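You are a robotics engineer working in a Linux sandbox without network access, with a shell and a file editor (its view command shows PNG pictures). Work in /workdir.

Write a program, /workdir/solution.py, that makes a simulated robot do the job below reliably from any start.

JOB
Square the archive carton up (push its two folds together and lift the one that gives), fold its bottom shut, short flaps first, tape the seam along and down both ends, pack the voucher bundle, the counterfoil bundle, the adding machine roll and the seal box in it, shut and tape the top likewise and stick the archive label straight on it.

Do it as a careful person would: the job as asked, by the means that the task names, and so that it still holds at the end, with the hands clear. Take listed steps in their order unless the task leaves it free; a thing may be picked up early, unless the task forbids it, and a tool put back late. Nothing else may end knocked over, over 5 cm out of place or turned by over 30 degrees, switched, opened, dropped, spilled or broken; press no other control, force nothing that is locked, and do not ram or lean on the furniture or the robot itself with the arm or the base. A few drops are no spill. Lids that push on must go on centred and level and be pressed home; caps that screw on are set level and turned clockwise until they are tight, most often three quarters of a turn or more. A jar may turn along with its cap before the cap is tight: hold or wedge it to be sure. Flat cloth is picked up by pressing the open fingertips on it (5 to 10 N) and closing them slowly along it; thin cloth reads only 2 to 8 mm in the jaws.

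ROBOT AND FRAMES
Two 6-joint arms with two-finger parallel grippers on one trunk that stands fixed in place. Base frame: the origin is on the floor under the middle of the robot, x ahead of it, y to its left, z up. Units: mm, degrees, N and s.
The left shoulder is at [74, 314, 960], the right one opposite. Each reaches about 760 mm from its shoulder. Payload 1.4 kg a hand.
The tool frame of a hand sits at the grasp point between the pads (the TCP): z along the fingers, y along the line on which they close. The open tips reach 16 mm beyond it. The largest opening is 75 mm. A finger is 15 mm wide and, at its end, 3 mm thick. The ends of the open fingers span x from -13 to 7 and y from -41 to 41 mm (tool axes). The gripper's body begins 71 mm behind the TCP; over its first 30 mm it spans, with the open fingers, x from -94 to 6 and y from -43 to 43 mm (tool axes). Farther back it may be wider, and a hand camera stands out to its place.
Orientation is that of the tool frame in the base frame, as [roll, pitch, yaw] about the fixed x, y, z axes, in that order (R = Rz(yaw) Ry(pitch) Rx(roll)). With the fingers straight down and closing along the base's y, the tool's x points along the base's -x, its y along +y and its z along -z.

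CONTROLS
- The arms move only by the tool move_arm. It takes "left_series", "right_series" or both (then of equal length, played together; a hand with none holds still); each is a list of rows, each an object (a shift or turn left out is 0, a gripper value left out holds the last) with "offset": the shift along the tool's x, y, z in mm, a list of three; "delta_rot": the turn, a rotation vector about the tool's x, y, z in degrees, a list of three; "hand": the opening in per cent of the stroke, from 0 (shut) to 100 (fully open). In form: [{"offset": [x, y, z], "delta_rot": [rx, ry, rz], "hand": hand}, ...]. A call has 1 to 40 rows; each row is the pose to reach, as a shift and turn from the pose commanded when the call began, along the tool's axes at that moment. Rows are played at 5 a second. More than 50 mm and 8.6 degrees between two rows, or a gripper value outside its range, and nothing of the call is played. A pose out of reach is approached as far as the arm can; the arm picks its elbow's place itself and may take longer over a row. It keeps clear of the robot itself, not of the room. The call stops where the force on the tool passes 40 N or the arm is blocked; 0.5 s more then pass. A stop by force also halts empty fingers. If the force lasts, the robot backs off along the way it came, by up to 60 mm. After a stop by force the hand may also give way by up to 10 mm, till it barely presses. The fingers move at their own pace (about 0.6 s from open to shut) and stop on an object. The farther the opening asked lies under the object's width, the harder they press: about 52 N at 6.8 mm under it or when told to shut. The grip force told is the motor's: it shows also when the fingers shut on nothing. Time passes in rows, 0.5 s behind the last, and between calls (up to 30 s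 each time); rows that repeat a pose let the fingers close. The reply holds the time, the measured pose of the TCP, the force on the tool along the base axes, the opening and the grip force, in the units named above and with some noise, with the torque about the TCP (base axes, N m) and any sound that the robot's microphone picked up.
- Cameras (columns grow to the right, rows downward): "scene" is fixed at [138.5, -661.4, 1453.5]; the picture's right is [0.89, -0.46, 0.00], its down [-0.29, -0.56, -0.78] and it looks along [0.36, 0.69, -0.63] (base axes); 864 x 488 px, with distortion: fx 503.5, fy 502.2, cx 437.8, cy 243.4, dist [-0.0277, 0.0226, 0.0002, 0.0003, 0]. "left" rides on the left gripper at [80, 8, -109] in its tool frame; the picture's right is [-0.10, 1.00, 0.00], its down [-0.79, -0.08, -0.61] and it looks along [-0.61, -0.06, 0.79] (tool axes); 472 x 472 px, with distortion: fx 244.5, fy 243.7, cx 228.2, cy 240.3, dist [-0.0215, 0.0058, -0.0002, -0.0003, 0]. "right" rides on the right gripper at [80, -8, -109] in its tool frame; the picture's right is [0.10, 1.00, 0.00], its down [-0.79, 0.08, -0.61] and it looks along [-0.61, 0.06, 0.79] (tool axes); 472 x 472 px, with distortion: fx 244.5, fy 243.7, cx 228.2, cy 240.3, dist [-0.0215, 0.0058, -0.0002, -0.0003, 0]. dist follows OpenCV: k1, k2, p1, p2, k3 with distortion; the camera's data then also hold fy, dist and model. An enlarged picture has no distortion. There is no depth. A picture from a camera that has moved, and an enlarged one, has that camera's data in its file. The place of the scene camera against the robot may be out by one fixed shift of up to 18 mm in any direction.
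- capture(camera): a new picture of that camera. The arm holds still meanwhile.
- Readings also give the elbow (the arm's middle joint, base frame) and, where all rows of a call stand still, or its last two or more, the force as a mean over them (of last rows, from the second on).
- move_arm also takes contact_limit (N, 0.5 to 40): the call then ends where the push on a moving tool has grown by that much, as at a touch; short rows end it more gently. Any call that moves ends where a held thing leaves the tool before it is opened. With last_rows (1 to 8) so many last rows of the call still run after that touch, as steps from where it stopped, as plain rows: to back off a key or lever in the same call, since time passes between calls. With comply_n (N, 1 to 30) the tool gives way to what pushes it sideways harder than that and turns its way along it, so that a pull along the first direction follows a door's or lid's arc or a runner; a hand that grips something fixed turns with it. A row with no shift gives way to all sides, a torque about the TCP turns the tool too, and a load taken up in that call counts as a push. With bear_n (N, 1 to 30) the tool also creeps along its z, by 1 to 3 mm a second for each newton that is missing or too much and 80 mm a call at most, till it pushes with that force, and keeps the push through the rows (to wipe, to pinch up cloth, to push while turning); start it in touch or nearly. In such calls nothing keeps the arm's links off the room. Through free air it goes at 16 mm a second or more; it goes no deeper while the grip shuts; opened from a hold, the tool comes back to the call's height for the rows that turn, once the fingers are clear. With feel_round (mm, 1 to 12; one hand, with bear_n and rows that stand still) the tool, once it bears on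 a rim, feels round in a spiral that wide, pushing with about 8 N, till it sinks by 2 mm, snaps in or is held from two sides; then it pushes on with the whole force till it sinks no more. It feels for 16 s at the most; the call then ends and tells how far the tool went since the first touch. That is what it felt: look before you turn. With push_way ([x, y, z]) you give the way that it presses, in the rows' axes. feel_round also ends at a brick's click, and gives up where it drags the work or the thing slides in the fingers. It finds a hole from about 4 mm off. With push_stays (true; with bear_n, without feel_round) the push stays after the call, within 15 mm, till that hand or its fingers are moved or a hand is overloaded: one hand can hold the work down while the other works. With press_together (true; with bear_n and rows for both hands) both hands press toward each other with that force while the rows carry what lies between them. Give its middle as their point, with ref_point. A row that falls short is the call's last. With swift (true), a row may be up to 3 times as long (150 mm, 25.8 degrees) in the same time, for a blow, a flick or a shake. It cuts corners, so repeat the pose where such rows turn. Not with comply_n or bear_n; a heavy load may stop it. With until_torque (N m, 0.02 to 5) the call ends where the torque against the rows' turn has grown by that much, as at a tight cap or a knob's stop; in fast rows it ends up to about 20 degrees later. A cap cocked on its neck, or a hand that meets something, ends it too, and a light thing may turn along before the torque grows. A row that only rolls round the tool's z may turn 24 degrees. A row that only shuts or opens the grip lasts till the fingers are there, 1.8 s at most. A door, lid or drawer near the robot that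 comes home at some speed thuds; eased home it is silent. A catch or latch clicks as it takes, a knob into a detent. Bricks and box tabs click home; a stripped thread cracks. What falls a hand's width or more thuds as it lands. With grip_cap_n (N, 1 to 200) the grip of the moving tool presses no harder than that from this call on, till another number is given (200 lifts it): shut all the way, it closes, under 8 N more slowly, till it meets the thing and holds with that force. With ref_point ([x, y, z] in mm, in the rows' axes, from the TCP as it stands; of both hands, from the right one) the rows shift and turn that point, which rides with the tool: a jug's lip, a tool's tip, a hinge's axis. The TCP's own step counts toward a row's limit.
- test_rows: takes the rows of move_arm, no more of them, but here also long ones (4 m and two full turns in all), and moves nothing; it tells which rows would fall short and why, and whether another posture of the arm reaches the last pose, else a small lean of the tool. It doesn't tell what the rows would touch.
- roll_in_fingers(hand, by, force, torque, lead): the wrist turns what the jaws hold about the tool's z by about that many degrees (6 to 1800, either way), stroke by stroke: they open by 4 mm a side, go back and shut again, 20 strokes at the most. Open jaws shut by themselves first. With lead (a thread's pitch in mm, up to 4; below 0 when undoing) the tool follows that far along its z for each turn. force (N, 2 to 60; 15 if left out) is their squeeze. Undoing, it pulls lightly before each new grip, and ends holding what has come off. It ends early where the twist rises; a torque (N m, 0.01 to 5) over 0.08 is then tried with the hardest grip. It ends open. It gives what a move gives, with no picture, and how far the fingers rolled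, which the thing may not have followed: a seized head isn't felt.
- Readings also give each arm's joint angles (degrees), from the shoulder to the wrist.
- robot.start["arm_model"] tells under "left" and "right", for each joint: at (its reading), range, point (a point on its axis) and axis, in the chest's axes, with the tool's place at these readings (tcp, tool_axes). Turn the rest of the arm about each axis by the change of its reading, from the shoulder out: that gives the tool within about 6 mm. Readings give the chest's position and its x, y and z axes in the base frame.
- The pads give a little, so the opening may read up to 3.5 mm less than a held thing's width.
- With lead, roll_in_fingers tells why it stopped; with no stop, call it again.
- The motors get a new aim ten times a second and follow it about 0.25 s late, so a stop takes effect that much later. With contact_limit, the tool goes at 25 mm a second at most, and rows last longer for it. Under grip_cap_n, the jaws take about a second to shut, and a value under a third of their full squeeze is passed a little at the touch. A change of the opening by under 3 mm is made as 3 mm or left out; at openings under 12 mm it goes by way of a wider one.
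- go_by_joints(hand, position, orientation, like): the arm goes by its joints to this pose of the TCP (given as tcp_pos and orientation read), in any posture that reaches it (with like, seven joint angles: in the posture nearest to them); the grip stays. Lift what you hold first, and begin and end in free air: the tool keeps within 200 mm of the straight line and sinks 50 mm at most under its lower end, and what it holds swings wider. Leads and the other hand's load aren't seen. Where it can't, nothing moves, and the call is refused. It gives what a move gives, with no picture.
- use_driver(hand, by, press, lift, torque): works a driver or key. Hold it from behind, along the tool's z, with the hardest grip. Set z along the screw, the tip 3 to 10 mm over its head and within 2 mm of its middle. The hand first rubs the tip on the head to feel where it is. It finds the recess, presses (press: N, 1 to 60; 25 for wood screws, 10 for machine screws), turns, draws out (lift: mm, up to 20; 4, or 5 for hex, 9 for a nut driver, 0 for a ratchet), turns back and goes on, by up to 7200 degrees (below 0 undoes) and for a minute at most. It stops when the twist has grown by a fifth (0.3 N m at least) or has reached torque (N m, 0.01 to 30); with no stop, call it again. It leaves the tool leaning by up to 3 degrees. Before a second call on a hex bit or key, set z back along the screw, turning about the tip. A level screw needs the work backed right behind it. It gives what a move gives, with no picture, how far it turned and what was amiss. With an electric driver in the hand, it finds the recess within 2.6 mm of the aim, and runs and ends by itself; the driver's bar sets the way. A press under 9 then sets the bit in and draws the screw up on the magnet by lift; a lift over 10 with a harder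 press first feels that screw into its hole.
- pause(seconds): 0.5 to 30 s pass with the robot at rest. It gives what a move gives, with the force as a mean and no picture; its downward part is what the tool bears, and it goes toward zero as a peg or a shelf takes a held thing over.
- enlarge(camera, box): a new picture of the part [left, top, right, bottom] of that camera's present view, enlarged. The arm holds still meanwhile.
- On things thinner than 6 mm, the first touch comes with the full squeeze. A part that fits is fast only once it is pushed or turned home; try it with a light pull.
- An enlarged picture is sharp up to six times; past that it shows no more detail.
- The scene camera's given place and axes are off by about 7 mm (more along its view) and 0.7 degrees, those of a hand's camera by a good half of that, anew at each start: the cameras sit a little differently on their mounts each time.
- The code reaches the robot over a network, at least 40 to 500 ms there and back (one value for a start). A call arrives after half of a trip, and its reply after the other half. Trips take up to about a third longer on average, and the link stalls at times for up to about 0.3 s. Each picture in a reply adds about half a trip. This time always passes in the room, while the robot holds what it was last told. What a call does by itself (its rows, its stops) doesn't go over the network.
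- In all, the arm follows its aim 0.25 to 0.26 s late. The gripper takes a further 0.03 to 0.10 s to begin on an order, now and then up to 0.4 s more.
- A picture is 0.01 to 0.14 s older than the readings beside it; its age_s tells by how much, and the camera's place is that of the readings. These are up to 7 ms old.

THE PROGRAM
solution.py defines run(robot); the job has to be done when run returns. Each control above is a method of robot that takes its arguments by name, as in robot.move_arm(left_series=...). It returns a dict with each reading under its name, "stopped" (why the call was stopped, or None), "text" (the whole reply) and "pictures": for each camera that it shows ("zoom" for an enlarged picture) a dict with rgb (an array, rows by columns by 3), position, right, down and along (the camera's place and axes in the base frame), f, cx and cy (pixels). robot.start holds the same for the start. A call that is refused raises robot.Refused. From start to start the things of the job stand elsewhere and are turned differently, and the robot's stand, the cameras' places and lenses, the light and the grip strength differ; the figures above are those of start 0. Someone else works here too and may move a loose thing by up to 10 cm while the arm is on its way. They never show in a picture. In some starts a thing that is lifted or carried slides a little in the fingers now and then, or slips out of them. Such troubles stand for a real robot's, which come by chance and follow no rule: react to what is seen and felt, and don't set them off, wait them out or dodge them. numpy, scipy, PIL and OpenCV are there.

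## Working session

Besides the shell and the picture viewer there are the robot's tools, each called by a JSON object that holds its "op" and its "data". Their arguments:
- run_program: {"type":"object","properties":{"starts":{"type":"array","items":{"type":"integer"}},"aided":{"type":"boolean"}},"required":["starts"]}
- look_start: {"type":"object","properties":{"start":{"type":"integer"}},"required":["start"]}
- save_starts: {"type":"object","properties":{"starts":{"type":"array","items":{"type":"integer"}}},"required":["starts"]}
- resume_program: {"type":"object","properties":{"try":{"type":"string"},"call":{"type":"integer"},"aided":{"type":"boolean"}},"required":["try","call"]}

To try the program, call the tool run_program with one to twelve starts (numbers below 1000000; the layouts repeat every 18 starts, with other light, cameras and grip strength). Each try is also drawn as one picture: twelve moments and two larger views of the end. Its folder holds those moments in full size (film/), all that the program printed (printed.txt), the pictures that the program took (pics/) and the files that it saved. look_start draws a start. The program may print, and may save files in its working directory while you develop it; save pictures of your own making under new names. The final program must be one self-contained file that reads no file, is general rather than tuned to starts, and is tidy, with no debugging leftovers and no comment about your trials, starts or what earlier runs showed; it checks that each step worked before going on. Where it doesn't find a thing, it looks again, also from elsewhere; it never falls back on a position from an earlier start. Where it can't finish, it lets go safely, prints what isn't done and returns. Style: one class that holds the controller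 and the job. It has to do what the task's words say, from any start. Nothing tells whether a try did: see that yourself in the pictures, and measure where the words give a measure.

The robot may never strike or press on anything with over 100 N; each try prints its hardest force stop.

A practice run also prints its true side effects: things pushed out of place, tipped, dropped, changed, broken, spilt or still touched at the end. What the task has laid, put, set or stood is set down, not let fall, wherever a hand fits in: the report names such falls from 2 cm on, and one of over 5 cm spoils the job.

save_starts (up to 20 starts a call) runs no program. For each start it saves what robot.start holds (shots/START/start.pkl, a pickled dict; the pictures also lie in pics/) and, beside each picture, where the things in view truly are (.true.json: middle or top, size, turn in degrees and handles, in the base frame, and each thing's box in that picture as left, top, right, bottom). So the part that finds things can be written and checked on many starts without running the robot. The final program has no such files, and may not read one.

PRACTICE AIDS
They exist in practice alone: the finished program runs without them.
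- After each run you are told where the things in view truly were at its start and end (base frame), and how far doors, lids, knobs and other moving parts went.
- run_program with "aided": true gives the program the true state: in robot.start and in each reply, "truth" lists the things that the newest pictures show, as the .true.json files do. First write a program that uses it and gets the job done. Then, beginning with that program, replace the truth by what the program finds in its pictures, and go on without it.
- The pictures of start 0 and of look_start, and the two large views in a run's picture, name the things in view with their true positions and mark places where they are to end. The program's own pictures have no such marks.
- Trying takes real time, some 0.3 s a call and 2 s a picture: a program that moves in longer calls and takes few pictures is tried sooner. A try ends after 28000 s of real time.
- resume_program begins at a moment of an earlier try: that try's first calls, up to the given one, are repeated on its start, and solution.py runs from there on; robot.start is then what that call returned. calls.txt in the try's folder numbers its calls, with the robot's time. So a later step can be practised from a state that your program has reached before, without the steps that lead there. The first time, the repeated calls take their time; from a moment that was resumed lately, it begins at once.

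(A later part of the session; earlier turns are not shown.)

```bash
cd /workdir; cat src/b_motion.py
```

```text
class CartonJob:
    """The controller of both arms, their eyes and the job. A step that goes wrong raises RuntimeError."""

    def __init__(self, robot):
        self.robot = robot
        self.arms = both(lambda hand: self.read_model(robot.start, hand))
        self.scene = SimpleNamespace(mount=np.eye(4), shot=None)
        self.obstacles, self.white = {}, {}
        self.places, self.shapes, self.latest = {}, {}, []
        self.note(robot.start)
        for hand in HANDS:
            self.adopt(hand)
        self.scene.shot = self.read_picture('scene', robot.start['pictures']['scene'])

    # ------------------------------------------------------------------ the arms' model

    @staticmethod
    def read_model(start, hand):
        model, joints, chest = start['arm_model'][hand], [0, 1, 3, 4, 5, 6], vec(*start['chest position'])
        u, _, vt = np.linalg.svd(np.array(model['tool_axes']).T)
        limits = np.array(model['range'], float)[joints].T
        limits[0, 2] = LEAST_ELBOW
        return SimpleNamespace(
            zero=np.array(model['at'])[joints], limits=limits,
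            points=np.array(model['point'])[joints] + chest, axes=unit(np.array(model['axis'])[joints]),
            tool=pose(u @ vt, model['tcp'] + chest), offsets=np.zeros(6), base=np.zeros(3), flex=1.,
            mount=np.eye(4), load=NO_LOAD)

    def links(self, hand, q):
        """How each link has moved from the model's posture."""
        arm, link, links = self.arms[hand], np.eye(4), []
        for axis, point, angle in zip(arm.axes, arm.points, q - arm.zero):
            link = link @ pose(rot(*axis * angle), point, point)
            links.append(link)
        return links

    def read_pose(self, hand, q):
        """The tool's pose as the robot reads it at these joint angles."""
        return self.links(hand, q)[-1] @ self.arms[hand].tool

    def sag(self, hand, q):
        """The angles by which the links bend under their own weight."""
        arm, links = self.arms[hand], self.links(hand, q)
        centres = np.vstack([(arm.points[1:4] + arm.points[2:5]) / 2, arm.points[5],
                             arm.points[5] + 50 * arm.tool[:3, 2]])
        torque, moment, mass = np.zeros(6), np.zeros(3), 0
        for i, link_mass in ((5, .7), (4, .4), (3, .45), (2, 1.), (1, 1.5)):
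            moment, mass = moment + link_mass * apply(links[i], centres[i - 1]), mass + link_mass
            lever = (moment - mass * apply(links[i], arm.points[i])) / 1000
            torque[i] = cross(lever, (0, 0, -9.81)) @ (links[i][:3, :3] @ arm.axes[i])
        return FLEX * torque + PLAY * np.tanh(torque / .1)

    def bend(self, hand, q):
        return self.arms[hand].offsets + self.arms[hand].flex * self.sag(hand, q)

    def true_pose(self, hand, q):
        return shifted(self.read_pose(hand, q + self.bend(hand, q)), *self.arms[hand].base)

    def jacobian(self, hand, q, point=(0, 0, 0)):
        """The tool's pose, and how a point of it shifts (m) and turns for a radian of each joint."""
        arm, links = self.arms[hand], self.links(hand, q)
        tool = links[-1] @ arm.tool
        place, columns = apply(tool, point), []
        for link, axis, on_axis in zip(links, arm.axes, arm.points):
            axis = link[:3, :3] @ axis
            columns.append([*cross(axis, place - apply(link, on_axis)) / 1000, *axis])
        return tool, np.array(columns).T

    def inverse_kinematics(self, hand, target, q, rounds=30):
        """The joint angles near q for a true pose, and by how much they miss it; the turn yields before the place."""
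        arm = self.arms[hand]
        low, high = arm.limits + vec([3], [-3])
        q = np.clip(q, low, high)
        for i in range(rounds):
            if i < 2 or i % 3 == 0:
                bend = self.bend(hand, q)
            tool, slope = self.jacobian(hand, q + bend)
            slope *= vec(1000, 1000, 1000, 35, 35, 35)[:, None]
            shift, turn = target[:3, 3] - arm.base - tool[:3, 3], rotvec(target[:3, :3] @ tool[:3, :3].T)
            error, step = np.r_[shift, 35 * np.radians(turn)], np.zeros(6)
            for _ in range(2):
                slope[:, (q <= low) & (step < 0) | (q >= high) & (step > 0)] = 0
                damping = 20 + 30 * np.linalg.norm(error)
                step = np.degrees(np.linalg.solve(slope.T @ slope + damping * np.eye(6), slope.T @ error))
            if abs(step).max() < .01:
                break
            q = np.clip(q + step * min(1, 25 / abs(step).max()), low, high)
        return q, vec(np.linalg.norm(shift), np.linalg.norm(turn))

    def posture(self, hand, target):
        """The best joint angles for a pose, and by how much they miss it."""
        arm = self.arms[hand]
        reach = target[:3, 3] - arm.points[0]
        heading = vec(-SIDE[hand] * np.degrees(np.arctan2(reach[1], reach[0])), 0, 0, 0, 0, 0)
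        found = []
        for seed in (arm.goal_q, *(heading + p for p in POSTURES)):
            found.append(self.inverse_kinematics(hand, target, seed))
            if found[-1][1].sum() < 1:
                break
        return min(found, key=lambda item: item[1].sum())

    def strain(self, hand, way, room=6, opening=None, others=None):
        """How badly the hand would follow these poses: 0 if it reaches all of them with room to spare."""
        q, worst = self.posture(hand, way[0])[0], 0
        for target in way:
            q, miss = self.inverse_kinematics(hand, target, q)
            worst = max(worst, miss.sum() + max(0, room - self.clearance(self.balls(hand, q, opening), others)))
        return worst

    @staticmethod
    def best(options, cost, enough=1.):
        """The first option whose cost is small enough, else the one that costs least."""
        tried = []
        for option in options:
            tried.append((cost(option), len(tried), option))
            if tried[-1][0] <= enough:
                break
        return min(tried)[2]

    def balls(self, hand, q, opening=None):
        """Balls that fill the arm and what it holds; those of the two fingers come first."""
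        arm = self.arms[hand]
        links = self.links(hand, q + arm.offsets)
        opening = arm.opening if opening is None else opening
        spread = np.outer(opening / 2 + .6 * FINGER[:, 3], (0, 1, 0, 0))
        tool = np.vstack([FINGER + spread, FINGER - spread, PALM, arm.load.balls])
        tool[:, :3] = apply(links[-1] @ arm.tool, tool[:, :3])
        _, shoulder, elbow, wrist, knuckle, _ = map(apply, links, arm.points)
        housing = elbow + 50 * cross(unit(wrist - elbow), links[2][:3, :3] @ arm.axes[2])
        balls = np.vstack([tool, [*knuckle, 40], [*knuckle - 40 * links[4][:3, :3] @ arm.axes[4], 38],
                           np.c_[np.linspace(housing, wrist, 6), [74, 72, 60, 50, 44, 42]],
                           np.c_[np.linspace(shoulder, elbow, 5), [48, 48, 46, 52, 70]]])
        return balls + (*arm.base, 0)

    def add_obstacle(self, name, p, points):
        """Keep clear of the box, square to the pose p, that holds these points of its frame."""
        low, high = np.min(points, axis=0), np.max(points, axis=0)
        self.obstacles[name] = (p @ frame(*(low + high) / 2), (high - low) / 2)

    def clearance(self, balls, others=None):
        """The least room between these balls and the obstacles or other balls."""
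        room = 999
        for centre, half in self.obstacles.values():
            outside = abs((balls[:, :3] - centre[:3, 3]) @ centre[:3, :3]) - half
            distance = np.linalg.norm(np.maximum(outside, 0), axis=1) + np.minimum(outside.max(1), 0)
            room = min(room, (distance - balls[:, 3]).min())
        if others is not None:
            room = min(room, (cdist(balls[:, :3], others[:, :3]) - balls[:, 3:] - others[:, 3]).min())
        return room

    # ------------------------------------------------------------------ motion

    def call(self, control, **arguments):
        reply = getattr(self.robot, control)(**arguments)
        self.note(reply)
        if reply['stopped']:
            for hand in HANDS:
                self.adopt(hand)
                if f'({hand} hand): the held thing left' in reply['stopped']:
                    self.release(hand)
            raise RuntimeError(reply['stopped'])
        return reply

    def note(self, reply):
        for hand, arm in self.arms.items():
            if hand + '_tcp_pos' in reply:
                arm.q = np.array(reply[hand + '_joint angles'])[[0, 1, 3, 4, 5, 6]]
                arm.opening, arm.force = reply[hand + '_opening'], vec(*reply[hand + '_wrist_force'])

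    def where(self, hand):
        return self.true_pose(hand, self.arms[hand].q)

    def goal(self, hand):
        return self.true_pose(hand, self.arms[hand].goal_q)

    def held_up(self, hand):
        return self.where(hand)[2, 3] - self.goal(hand)[2, 3]

    def adopt(self, hand):
        """Take the measured pose as the commanded one, as the robot does at a stop."""
        arm = self.arms[hand]
        arm.goal_q, arm.command, arm.exact = arm.q.copy(), self.read_pose(hand, arm.q), False
        arm.push, arm.trim, arm.next_trim = np.zeros(3), np.zeros(6), np.zeros(6)

    def release(self, hand):
        """Note that what the hand held now lies beneath it."""
        arm, (x, y, _) = self.arms[hand], self.where(hand)[:3, 3]
        if arm.load.name in GOODS:
            board, half = self.obstacles['goods board']
            height = BOARD if (abs(apply(inverse(board), (x, y, 0))) < half)[:2].all() else DESK
            self.places[arm.load.name] = pose(self.places[arm.load.name][:3, :3], (x, y, height))
        arm.load = NO_LOAD

    def anchor(self, hand):
        """In free air, give an absolute command, so that the commanded pose is known exactly."""
        arm = self.arms[hand]
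        command = self.command(hand, arm.goal_q, np.zeros(3), np.zeros(6))
        angles = Rotation.from_matrix(command[:3, :3]).as_euler('xyz', degrees=True)
        try:
            self.call('go_by_joints', hand=hand, position=command[:3, 3].tolist(), orientation=angles.tolist(),
                      like=np.insert(arm.goal_q, 2, 0).tolist())
        except self.robot.Refused:
            return
        arm.command, arm.exact = command, True
        arm.push, arm.trim, arm.next_trim = np.zeros(3), np.zeros(6), np.zeros(6)

    def command(self, hand, q, push, trim):
        """The pose to command so that the soft arm, at q, carries its load and pushes with this force."""
        load = self.arms[hand].load
        torque = push @ self.jacobian(hand, q, load.contact)[1][:3]
        if load.weight:
            torque += load.weight * self.jacobian(hand, q, load.middle)[1][2]
        return self.read_pose(hand, q + GIVE * torque + trim)

    def firm(self, hand, normal=None):
        """With the next move, make up for the arm's lag, except along the normal of what it touches."""
        arm = self.arms[hand]
        lag = arm.goal_q - arm.q
        if normal is not None:
            slope = normal @ self.jacobian(hand, arm.q, arm.load.contact)[1][:3]
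            lag = lag - GIVE * slope * (slope @ lag) / (slope @ (GIVE * slope))
        most = GIVE * (8, 8, 8, 2, 2, 2)
        arm.next_trim = np.clip(arm.trim + .8 * lag, -most, most)

    def plan(self, ways, speed, spin, least):
        """The joint angles of each row along straight lines through the hands' waypoints."""
        count = max(map(len, ways.values()))
        ways = {hand: [self.goal(hand)] + way + way[-1:] * (count - len(way)) for hand, way in ways.items()}
        rows = {hand: [self.arms[hand].goal_q] for hand in ways}
        for i in range(count):
            length = max((apart(*way[i:i + 2]) * 5 / (speed, spin)).max() for way in ways.values())
            steps = max(least, int(np.ceil(length - 1e-3)))
            for (hand, way), j in itertools.product(ways.items(), range(steps)):
                target = blend(way[i], way[i + 1], (j + 1) / steps)
                q, miss = self.inverse_kinematics(hand, target, rows[hand][-1])
                if (miss > (10, 35)).any():
                    raise RuntimeError(f'the {hand} hand cannot reach {target[:3, 3].round()}')
                rows[hand].append(q)
        return rows

    def move(self, left=None, right=None, speed=200, spin=40, least=1, **options):
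        """Move the hands along straight lines through true poses, one or a list of them for each."""
        ways = {hand: way if isinstance(way, list) else [way]
                for hand, way in zip(HANDS, (left, right)) if way is not None}
        self.play(self.plan(ways, speed, spin, least), **options)

    def play(self, rows, push=None, opening=None, hold=0, **options):
        """Play rows of joint angles. A hand's push (N) grows evenly on the way and stays after it."""
        states = {}
        for hand, angles in rows.items():
            arm = self.arms[hand]
            force = (push or {}).get(hand, arm.push)
            if not np.any(force) and np.any(arm.push):
                arm.next_trim = np.zeros(6)
            states[hand] = np.c_[angles, np.linspace(np.r_[arm.push, arm.trim], np.r_[force, arm.next_trim],
                                                     len(angles))]
        steps = [both(lambda hand: (None, self.arms[hand].command))]
        for i in range(1, len(angles)):
            for parts in itertools.count(1):
                new = [{hand: (state, self.command(hand, *np.split(state, (6, 9))))
                        for hand, state in ((h, s[i - 1] + (s[i] - s[i - 1]) * t) for h, s in states.items())}
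                       for t in np.linspace(0, 1, parts + 1)[1:]]
                if parts > 8 or all((apart(a[hand][1], b[hand][1]) < (49, 8.4)).all()
                                    for a, b in zip(steps[-1:] + new, new) for hand in rows):
                    break
            steps += new
        steps = steps[1:] + steps[-1:] * hold
        for chunk in np.array_split(steps, -(-len(steps) // 40)):
            series = {hand + '_series': [self.row(hand, step[hand][1], opening) for step in chunk] for hand in rows}
            self.call('move_arm', **series, **options)
            for hand in rows:
                arm = self.arms[hand]
                (arm.goal_q, arm.push, arm.trim), arm.command = np.split(chunk[-1][hand][0], (6, 9)), chunk[-1][hand][1]

    def row(self, hand, command, opening):
        change = inverse(self.arms[hand].command) @ command
        row = {'offset': change[:3, 3].tolist(), 'delta_rot': rotvec(change[:3, :3]).tolist()}
        if opening and hand in opening:
            row['hand'] = float(np.clip(opening[hand] / .75, 0, 100))
        return row

    def grip(self, hand, opening, cap=200):
        """Open the fingers to so many mm, or shut them with a force of cap at most."""
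        arm = self.arms[hand]
        self.call('move_arm', grip_cap_n=cap, **{hand + '_series': [self.row(hand, arm.command, {hand: opening})]})
        return arm.opening

    def route(self, hand, start, end, opening, others):
        """Postures that lead from start to end, clear of the obstacles and of other balls."""
        arm, ends = self.arms[hand], (start, end)
        rooms = [self.clearance(self.balls(hand, q, opening), others) for q in ends]

        def clear(way):
            return all(self.clearance(self.balls(hand, q, opening), others)
                       >= min(18, *(room - 1 + abs(q - e).max() / 2 for room, e in zip(rooms, ends)))
                       for a, b in zip(way, way[1:]) for q in np.linspace(a, b, int(abs(b - a).max() / 3) + 2)[1:])

        def detours():
            yield []
            for d in (40, 80, 130, 190):
                up, back = ([self.inverse_kinematics(hand, away(self.true_pose(hand, q)), q)[0] for q in ends]
                            for away in (lambda p: shifted(p, -.2 * d, 0, d), lambda p: backed(p, .6 * d)))
                yield from (up[:1], up[1:], up, [back[0], up[1]], [up[0], back[1]], back)
            random = np.random.default_rng(0)
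            for _ in range(300):
                spread = random.uniform(.3, 1.5) * vec(15, 25, 25, 25, 20, 15)
                yield [np.clip(random.normal(q, spread), arm.limits[0] + 3, arm.limits[1] - 3) for q in ends]

        for via in detours():
            if clear([start, *via, end]):
                return np.array([start, *via, end])
        raise RuntimeError(f'the {hand} hand finds no free way')

    def travel(self, left=None, right=None, opening=None):
        """Go through free air to a pose or a posture for each hand; an idle hand makes room."""
        ends = {hand: end if np.ndim(end) == 1 else self.posture(hand, end)[0]
                for hand, end in zip(HANDS, (left, right)) if end is not None}
        for hand, arm in self.arms.items():
            if hand not in ends and not (arm.push.any() or arm.load.name) and abs(arm.goal_q - PARKED).max() > 10:
                ends[hand] = PARKED
        widths = both(lambda hand: max(self.arms[hand].opening, (opening or {}).get(hand, 0)))
        now = both(lambda hand: self.arms[hand].goal_q)

        def leg(hands, postures):
            still = self.balls(OTHER[hands[0]], postures[OTHER[hands[0]]]) if len(hands) == 1 else None
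            ways = {hand: self.route(hand, postures[hand], ends[hand], widths[hand], still) for hand in hands}
            turns = {hand: np.r_[0, np.cumsum(abs(np.diff(ways[hand], axis=0)).max(1) + 1e-6)] for hand in hands}
            count = int(max(turn[-1] for turn in turns.values()) / 7) + 3
            return {hand: np.array([np.interp(np.linspace(0, turn[-1], count), turn, joint)
                                    for joint in ways[hand].T]).T for hand, turn in turns.items()}

        legs = [leg(list(ends), now)]
        if len(ends) == 2:
            rooms = [self.room_between(*pair) for pair in zip(*map(legs[0].get, HANDS))]
            if min(rooms) < min(15, rooms[0] - 2, rooms[-1] - 2):
                first = max(HANDS, key=lambda hand: self.room_between(**{**now, hand: ends[hand]}))
                legs = [leg([first], now), leg([OTHER[first]], {**now, first: ends[first]})]
        for hand in ends:
            self.arms[hand].next_trim = np.zeros(6)
        for rows in legs:
            self.play(rows, opening=opening, push=FREE)
        for hand in ends:
            if not self.arms[hand].exact and self.clearance(self.balls(hand, ends[hand])) > 12:
                self.anchor(hand)

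    def room_between(self, left, right):
        a, b = self.balls('left', left), self.balls('right', right)
        return (cdist(a[:, :3], b[:, :3]) - a[:, 3:] - b[:, 3]).min()

    # ------------------------------------------------------------------ pictures

    def read_picture(self, camera, picture):
        u, _, vt = np.linalg.svd(np.c_[picture['right'], picture['down'], picture['along']])
        lens = np.array([[picture['f'], 0, picture['cx']], [0, picture.get('fy', picture['f']), picture['cy']],
                         [0, 0, 1]])
        shot = SimpleNamespace(camera=camera, rgb=np.ascontiguousarray(picture['rgb']), lens=lens,
                               dist=vec(*picture.get('dist', [0] * 5)), told=pose(u @ vt, picture['position']),
                               q=both(lambda hand: self.arms[hand].q), free=None,
                               opening=both(lambda hand: self.arms[hand].opening))
        if camera != 'scene':
            shot.told = inverse(self.read_pose(camera, shot.q[camera])) @ shot.told
        self.place_picture(shot)
        return shot

    def camera_pose(self, shot):
        if shot.camera == 'scene':
            return shot.told @ self.scene.mount
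        return self.true_pose(shot.camera, shot.q[shot.camera]) @ shot.told @ self.arms[shot.camera].mount

    def place_picture(self, shot):
        """Work out the camera's true pose, and which pixels the arms leave free."""
        shot.pose, free = self.camera_pose(shot), np.ones(shot.rgb.shape[:2], np.uint8)
        if shot.camera != 'scene':
            tool = self.true_pose(shot.camera, shot.q[shot.camera])
            finger = np.array([(9, -3, 18), (-5, -3, 18), (9, 6, 18), (-5, 6, 18), (9, -3, -60), (9, 30, -60),
                               (-96, -3, -55), (-96, 24, -55)]) + (0, shot.opening[shot.camera] / 2, 0)
            body = list(itertools.product((-96, 9), (-53, 53), (-58, -135)))
            for part in (finger, finger * (1, -1, 1), body):
                outline = cv2.convexHull(project(shot, apply(tool, part)).round().astype(np.int32))
                cv2.fillConvexPoly(free, outline, 0)
        for hand in HANDS:
            balls = self.balls(hand, shot.q[hand], shot.opening[hand])
            if hand == shot.camera:
                balls = balls[2 * len(FINGER) + len(PALM) + len(self.arms[hand].load.balls):]
            for ball in balls:
                sight = ball[:3] - shot.pose[:3, 3]
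                if sight @ shot.pose[:3, 2] > .5 * np.linalg.norm(sight) > .6 * ball[3]:
                    axes = facing(sight, shot.pose[:3, 0] + .01)[:, :2].T * (1.15 * ball[3] + 4)
                    rim = ball[:3] + np.c_[cos(np.arange(0, 360, 30)), sin(np.arange(0, 360, 30))] @ axes
                    cv2.fillConvexPoly(free, np.clip(project(shot, rim), -9000, 9000).round().astype(np.int32), 0)
        shot.free = cv2.erode(free, np.ones((5, 5)), borderValue=0)

    def capture(self, hand):
        return self.read_picture(hand, self.call('capture', camera=hand)['pictures'][hand])

    def enlarge(self, centre, radius):
        """Pictures of a place by the scene camera: one, or none if it does not see the place."""
        shot = self.scene.shot
        self.place_picture(shot)
        size, pixel = shot.rgb.shape[1::-1], project(shot, centre)
        half = shot.lens[0, 0] * radius / np.linalg.norm(shot.pose[:3, 3] - centre)
        low, high = np.clip([pixel - half, pixel + half], 0, size).astype(int)
        if min(high - low) < max(20, half / 2):
            return []
        reply = self.call('enlarge', camera='scene', box=[*low.tolist(), *high.tolist()])
        return [self.read_picture('scene', reply['pictures']['zoom'])]

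    def survey(self):
        """Pictures of the desk from many postures, taken well above anything that stands on it."""
        self.add_obstacle('deck', frame(), ((-150, -500, 600), (150, 500, 890)))
        self.add_obstacle('desk', frame(), ((250, -1000, 600), (1200, 1000, DESK + 100)))
        self.add_obstacle('leaflet', LEAFLET, ((-360, -170, 45), (360, 170, 65)))
        shots = []
        for i, q in enumerate(SURVEY):
            self.travel(vec(*q), vec(*q), SHUT)
            shots += [self.capture(hand) for hand in HANDS]
            if i in (3, 5):
                shots += self.enlarge(vec(740, -70, 880), 300) + self.enlarge(vec(470, -90, 770), 520)
        return shots
```

```bash
cd /workdir; cat src/c_calibration.py src/d_sight.py
```

```text
    # ------------------------------------------------------------------ calibration

    @staticmethod
    def features(shot, plane, size):
        """Features of a plane in a picture: their places on it, their rays and their descriptors."""
        step = 1.2
        grey = cv2.cvtColor(shot.rgb, cv2.COLOR_RGB2GRAY).astype(np.float32)
        view, free = (rectify(shot, image, plane, size, step) for image in (grey, shot.free))
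        free = cv2.erode(free, np.ones((9, 9)))
        if free.sum() < 3000:
            return None
        view = 255 * np.clip(view / np.percentile(view[free > 0], 98), 0, 1) ** .8
        sift = cv2.SIFT_create(1500, contrastThreshold=.02, enable_precise_upscale=True)
        points, descriptors = sift.detectAndCompute(view.astype(np.uint8), free)
        if len(points) < 20:
            return None
        places = np.array([point.pt for point in points]) * step
        local = apply(inverse(shot.pose) @ plane, np.c_[places, np.zeros(len(places))])
        return SimpleNamespace(places=places, rays=unit(local),
                               descriptors=np.sqrt(descriptors / descriptors.sum(1, keepdims=True)))

    def match(self, shots, plane, size, reach, flat):
        """Rows (picture, ray, other picture, ray) for features that lie within reach of each other on a plane."""
        found, rows = [self.features(shot, plane, size) for shot in shots], []
        for (i, a), (j, b) in itertools.combinations(enumerate(found), 2):
            if a is None or b is None or shots[i].camera == shots[j].camera == 'scene':
                continue
            likeness = a.descriptors @ b.descriptors.T * (cdist(a.places, b.places) < reach)
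            best, (second, first) = likeness.argmax(1), np.sort(likeness, axis=1)[:, -2:].T
            good = (likeness.argmax(0)[best] == np.arange(len(best))) & (first > .88) & (1 - first < .7 * (1 - second))
            if flat and good.sum() >= 12:
                inliers = cv2.findHomography(a.places[good], b.places[best[good]], cv2.RANSAC, 2.5)[1]
                good[good] = inliers.ravel() > 0
            if good.sum() >= (12 if flat else 3):
                ends = [np.c_[np.full(good.sum(), k), rays] for k, rays in ((i, a.rays[good]), (j, b.rays[best[good]]))]
                rows.append(np.hstack(ends[::-1] if shots[j].camera == 'scene' else ends)[:30])
        return np.vstack(rows + [np.zeros((0, 8))])

    @staticmethod
    def bundle(shots, leaflet, on_leaflet, on_desk, scales):
        """The cameras' poses and the leaflet's plane that explain the matches best, whatever the arms read."""
        def unpack(x):
            cameras = np.array([shot.pose @ nudge(six) for shot, six in zip(shots, x[3:].reshape(-1, 6))])
            return cameras, leaflet @ nudge([*x[:2], 0, 0, 0, x[2]])

        def sights(cameras, rows):
            return [(cameras[k, :3, 3], np.einsum('nij,nj->ni', cameras[k, :3, :3], rays))
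                    for k, rays in ((rows[:, c].astype(int), rows[:, c + 1:c + 4]) for c in (0, 4))]

        def errors(x):
            cameras, plane = unpack(x)
            (a, u), (b, v) = sights(cameras, on_leaflet)
            spots = a + u * ((plane[:3, 3] - a) @ plane[:3, 2] / (u @ plane[:3, 2]))[:, None]
            misses = (unit(spots - b) - v).ravel()
            (a, u), (b, v) = sights(cameras, on_desk)
            base = unit(b - a)
            spans = np.sqrt(1 - ((base * u).sum(1) ** 2 + (base * v).sum(1) ** 2) / 2)
            return 244 * np.r_[misses, (np.cross(u, v) * base).sum(1) / spans]

        sigma = np.r_[1, 5, 60, [1, 1, 1, 4, 4, 4] * len(shots)]
        x = 0 * sigma
        for scale in scales:
            x = least_squares(errors, x, 0 * x, sigma, scale, 2)[0]
        return unpack(x)

    def fit_arms(self, shots, cameras, leaflet):
        """Set the errors of the arms and cameras so that they explain these poses, up to their common frame."""
        def regauged(p, x):
            middle = vec(400, 0, 1000)
            return shifted(nudge(x[:6]) @ pose(p[:3, :3], (p[:3, 3] - middle) * (1 + x[6] / 100)), *middle)

        def errors(x):
            for arm, values in zip(self.arms.values(), x[13:].reshape(2, 16)):
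                arm.offsets, arm.base, arm.mount, arm.flex = values[:6], values[6:9], nudge(values[9:15]), 1 + values[15]
            self.scene.mount = nudge(x[7:13])
            gaps = [inverse(self.camera_pose(shot)) @ regauged(camera, x) for shot, camera in zip(shots, cameras)]
            return np.ravel([[*rotvec(gap[:3, :3]) / .08, *gap[:3, 3] / (1.5 if shot.camera == 'scene' else .6)]
                             for shot, gap in zip(shots, gaps)])

        sigma = np.r_[[5] * 3, [50] * 3, 3, [.7] * 3, 10, 10, 15,
                      ([1, .6, .6, 2.5, 2.5, 2.5] + [7] * 3 + [.3] * 3 + [2.5, 2.5, 6, .15]) * 2]
        x = 0 * sigma
        for scale in (100, 8, 2):
            x, left = least_squares(errors, x, 0 * x, sigma, scale, 2)
        return regauged(leaflet, x), np.median(abs(left))

    def calibrate(self, shots):
        """Find how far the arms and the cameras truly are from their readings, from what the pictures share."""
        leaflet, on_desk = LEAFLET, np.zeros((0, 8))
        for reach, scales in ((200, (30, 6, 1.5)), (15, (2, 1, .5))):
            on_leaflet = self.match(shots, leaflet @ frame(-420, -230), (840, 460), reach, True)
            if reach < 100:
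                on_desk = self.match(shots, frame(230, -650, DESK + 25), (520, 1150), 70, False)
            cameras, leaflet = self.bundle(shots, leaflet, on_leaflet, on_desk, scales)
            matched = np.bincount(np.r_[on_leaflet, on_desk][:, [0, 4]].astype(int).ravel(), minlength=len(shots)) > 60
            leaflet, misfit = self.fit_arms(list(itertools.compress(shots, matched)), cameras[matched], leaflet)
            for shot in shots:
                self.place_picture(shot)
        if misfit > 1.5 or matched.sum() < 14:
            raise RuntimeError('the pictures do not agree with each other')
        self.learn_white(shots, leaflet)
        return leaflet

    def learn_white(self, shots, leaflet):
        """Take the leaflet's paper for white, for each camera."""
        for camera in (*HANDS, 'scene'):
            views = [(rectify(shot, shot.rgb, leaflet @ frame(-120, -100), (240, 200), 4),
                      rectify(shot, shot.free, leaflet @ frame(-120, -100), (240, 200), 4))
                     for shot in shots if shot.camera == camera]
            whites = [np.percentile(rgb[free > 0], 75, axis=0) for rgb, free in views if free.mean() > .3]
            self.white[camera] = np.median(whites or [(200, 200, 200)], axis=0).astype(np.float32)

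    # ------------------------------------------------------------------ finding things

    def likeness(self, shots, shape, p, moves, step):
        """How well the pictures show the shape at the pose p after each of these moves (x, y, z, yaw): 0 to 1."""
        turns, which = np.unique(moves[:, 3], return_inverse=True)
        turns = np.array([p[:3, :3] @ rot(z=yaw) for yaw in turns])
        centres = apply(p, moves[:, :3])
        size = np.ptp(corners(shape), axis=0).max()
        sums, counts = np.zeros((2, len(moves))), np.zeros((2, len(moves)))
        for shot in shots:
            blur = np.clip(.5 * step * shot.lens[0, 0] / np.linalg.norm(shot.pose[:3, 3] - p[:3, 3]), .6, 12)
            image = cv2.GaussianBlur(shot.rgb.astype(np.float32), (0, 0), blur) / self.white[shot.camera]
            image = np.dstack([image, shot.free.astype(np.float32)])

            def pixels(points):
                places = np.einsum('tij,nj->tni', turns, points)[which] + centres[:, None]
                return project(shot, places).astype(np.float32)

            edges, spots = samples(shape, apply(inverse(p), shot.pose[:3, 3]), size / (8 if step > 2 else 20))
            if not len(edges) or not len(spots):
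                continue
            at = pixels(edges[:, :3])
            across = (pixels(edges[:, :3] + edges[:, 3:]) - at)[..., ::-1] * np.float32([1, -1])
            across *= (.6 + blur) / (np.linalg.norm(across, axis=2, keepdims=True) + 1e-6)
            a, b, inside = (cv2.remap(image, where, None, cv2.INTER_LINEAR)
                            for where in (at + across, at - across, pixels(spots[:, :3])))
            contrast = np.linalg.norm((a - b)[..., :3], axis=2)
            tint = np.log(inside[..., :3] + .03) - np.log(spots[:, 3:] + .03)
            shade = tint.mean(2, keepdims=True)
            fit = np.exp(-(((tint - shade) / .17) ** 2).sum(2) - (shade[..., 0] / .9) ** 2)
            for i, (value, free) in enumerate(((contrast / (contrast + .15), a[..., 3] * b[..., 3]),
                                               (fit, inside[..., 3]))):
                sums[i] += (value * free).mean(1)
                counts[i] += free.mean(1)
        return (.65, .35) @ (sums / (counts + .15)) * np.clip(counts[0] / .45, 0, 1)

    def locate(self, shots, shape, guess, reach=25, turn=10, lift=0):
        """The pose near the guess at which the pictures show the shape best, and how well they do."""
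        radius = np.linalg.norm(corners(shape)[:, :2], axis=1).max()

        def search(p, step, *spans):
            grids = (np.linspace(-span, span, 2 * int(np.ceil(span / unit_step - .01)) + 1)
                     for span, unit_step in zip(spans, (step, step, step, np.degrees(1.5 * step / radius))))
            moves, found = np.array(list(itertools.product(*grids))), []
            scores = np.concatenate([self.likeness(shots, shape, p, part, step)
                                     for part in np.array_split(moves, len(moves) // 3000 + 1)])
            while scores.max() > -1 and len(found) < 4:
                best = moves[scores.argmax()]
                found.append((p @ frame(*best), scores.max()))
                scores[np.linalg.norm(moves[:, :2] - best[:2], axis=1) < 2.5 * step] = -1
            return found

        step = np.clip(reach / 8, 3, min(radius / 5, 13))
        found = search(guess, step, reach, reach, lift, turn)
        while step > .7:
            spans = step, step, step * (lift > 0), np.degrees(1.5 * step / radius) * (turn > 0)
            step /= 2 if step < 5 else 2.5
            found = sorted((search(p, step, *spans)[0] for p, _ in found), key=lambda item: -item[1])
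            found = found[:3 if step > 2.5 else 1]
        return found[0]

    def level(self, shots, height):
        """Shift the frame in which the arms and cameras were calibrated up by height."""
        for arm in self.arms.values():
            arm.base = arm.base + (0, 0, height)
        told = self.scene.shot.told
        self.scene.mount = inverse(told) @ shifted(told @ self.scene.mount, z=height)
        for shot in shots:
            self.place_picture(shot)

    def search(self, shots, options, turn):
        """Which of these (shape, pose) the pictures show, there or a hand's width off: (score, index, pose)."""
        found = []
        for index, (shape, guess) in enumerate(options):
            for reach, most, doubt in ((24, 12, 0), (120, 180, .03)):
                p, score = self.locate(shots, shape, guess, reach, min(turn, most))
                found.append((score - doubt, index, p))
        return max(found, key=lambda item: item[0])

    def hide_behind_carton(self, shots, place):
        """Do not use the scene camera's pixels where the carton stands in front of a place."""
        centre, half = self.obstacles['carton']
        box = apply(centre, half * list(itertools.product((-1, 1), repeat=3)))
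        for shot in shots:
            if shot.camera == 'scene' and np.diff(cdist([shot.pose[:3, 3]], [centre[:3, 3], place])) > 50:
                cv2.fillConvexPoly(shot.free, cv2.convexHull(project(shot, box).round().astype(np.int32)), 0)

    def viewpoints(self, hands, centre, distance, attempt):
        """Postures with room round them from which the hands' cameras see a place; others at each attempt."""
        postures, others = {}, None
        for hand in hands:
            options = (pose(leaning(-SIDE[hand] * (heading + (0, -22, 18)[attempt % 3]), lean), centre,
                            (15, 0, distance * part - 109))
                       for part in (1, .85, 1.15) for lean in (48, 38, 58, 28) for heading in (62, 45, 25, 80, 0))
            view = self.best(options, lambda p: self.strain(hand, [p], 25, 0, others), 3)
            postures[hand] = self.posture(hand, view)[0]
            others = self.balls(hand, postures[hand], 0)
        return postures

    def find(self, name, options, hands=HANDS, turn=25, shots=None):
        """Look for a thing, from several sides if need be; note where it is, and tell which (shape, pose) it has."""
        guess = options[0][1]
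        points = np.vstack([apply(p, corners(shape)) for shape, p in options])
        centre, radius = (points.min(0) + points.max(0)) / 2, np.linalg.norm(np.ptp(points, axis=0)) / 2
        self.add_obstacle(name, guess, apply(inverse(guess), points))
        for attempt in range(4):
            if attempt or not shots:
                distance = np.clip(2.1 * radius + 40 * attempt, 280, 400)
                postures = self.viewpoints(hands, centre, distance, attempt)
                if not self.attempt(self.travel, *map(postures.get, HANDS), SHUT):
                    continue
                shots = [self.capture(hand) for hand in hands] + self.enlarge(centre, radius + 120)
            if 'carton' in self.obstacles:
                self.hide_behind_carton(shots, centre)
            score, index, p = self.search(shots, options, turn)
            expected = (apart(p, options[index][1]) < (8, 5)).all()
            if score + .06 * expected > {'carton': .32, 'label': .55}.get(name, .37):
                self.places[name], self.shapes[name], self.latest = p, options[index][0], shots
                self.add_obstacle(name, p, corners(self.shapes[name]))
                return index
        raise RuntimeError(f'the {name} is not to be seen')

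    def look_round(self):
        """Calibrate, find all things of the job and choose the place of work between them."""
        shots = self.survey()
        leaflet = self.calibrate(shots)
        shots = [shots[i] for i in (0, 1, 2, 3, 4, 5, 6, 7, 10, 11, -2, -1)]
        label = self.locate(shots, LABEL_SHAPE, frame(405, -375, 834), 190, 10)[0]
        label = self.locate(shots, LABEL_SHAPE, label, 12, 4, 18)[0]
        self.level(shots, 840 - label[2, 3])
        leaflet = self.locate(shots, LEAFLET_SHAPE, shifted(leaflet, z=840 - label[2, 3]), 200, 3)[0]
        self.add_obstacle('leaflet', leaflet, ((-210, -160, -20), (210, 151, 0)))
        self.add_obstacle('desk', frame(), ((250, -1000, 600), (1200, 1000, DESK)))
        self.find('label', [(LABEL_SHAPE, shifted(label, z=840 - label[2, 3]))], ['right'], 10, shots)
        feeder = self.places['feeder'] = shifted(self.places['label'], z=DESK - 840)
        self.add_obstacle('feeder', feeder, ((-33, -60, 0), (86, 60, 87)))
        self.add_obstacle('tape board', feeder, ((-58, -235, 0), (222, 95, 12)))
        self.add_obstacle('tape sign', feeder, ((212, -235, 0), (222, 95, 28)))
        self.find('gun', [(GUN_SHAPE, feeder @ frame(97, -213, 41, -90))], ['right'], 15, shots)
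        for name, good in GOODS.items():
            turn = 0 if good[0][0] == good[0][1] else 90
            guess = self.locate(shots, good_shape(*good), frame(510, 270, BOARD), 200, turn)[0]
            self.find(name, [(good_shape(*good), guess)], ['left'], turn, shots)
        voucher, counterfoil = (self.places[name][:3, 3] for name in list(GOODS)[:2])
        board = pose(facing((0, 0, 1), voucher - counterfoil), (voucher + counterfoil) / 2)
        self.add_obstacle('goods board', board, ((-142, -80, -12), (142, 80, 0)))
        self.find('carton', [(FLAT_SHAPE, frame(455, 40, DESK))], HANDS, 35, shots)

        right = feeder[1, 3] + 95
        left = apply(board, [(x, y, 0) for x in (-140, 140) for y in (-80, 80)])[:, 1].min()
        near, far = feeder[0, 3] - 88, apply(leaflet, (0, -151, 0))[0]
        y = right + 288 + np.clip((left - right - 460) / 3, 0, 20)
        self.places['flat'] = frame(min(480 - .3 * max(y, 0), far - 130), y, DESK)
        self.places['work'] = frame(np.clip(440, near + 112, far - 150), np.clip(-30, right + 144, left - 146))
```

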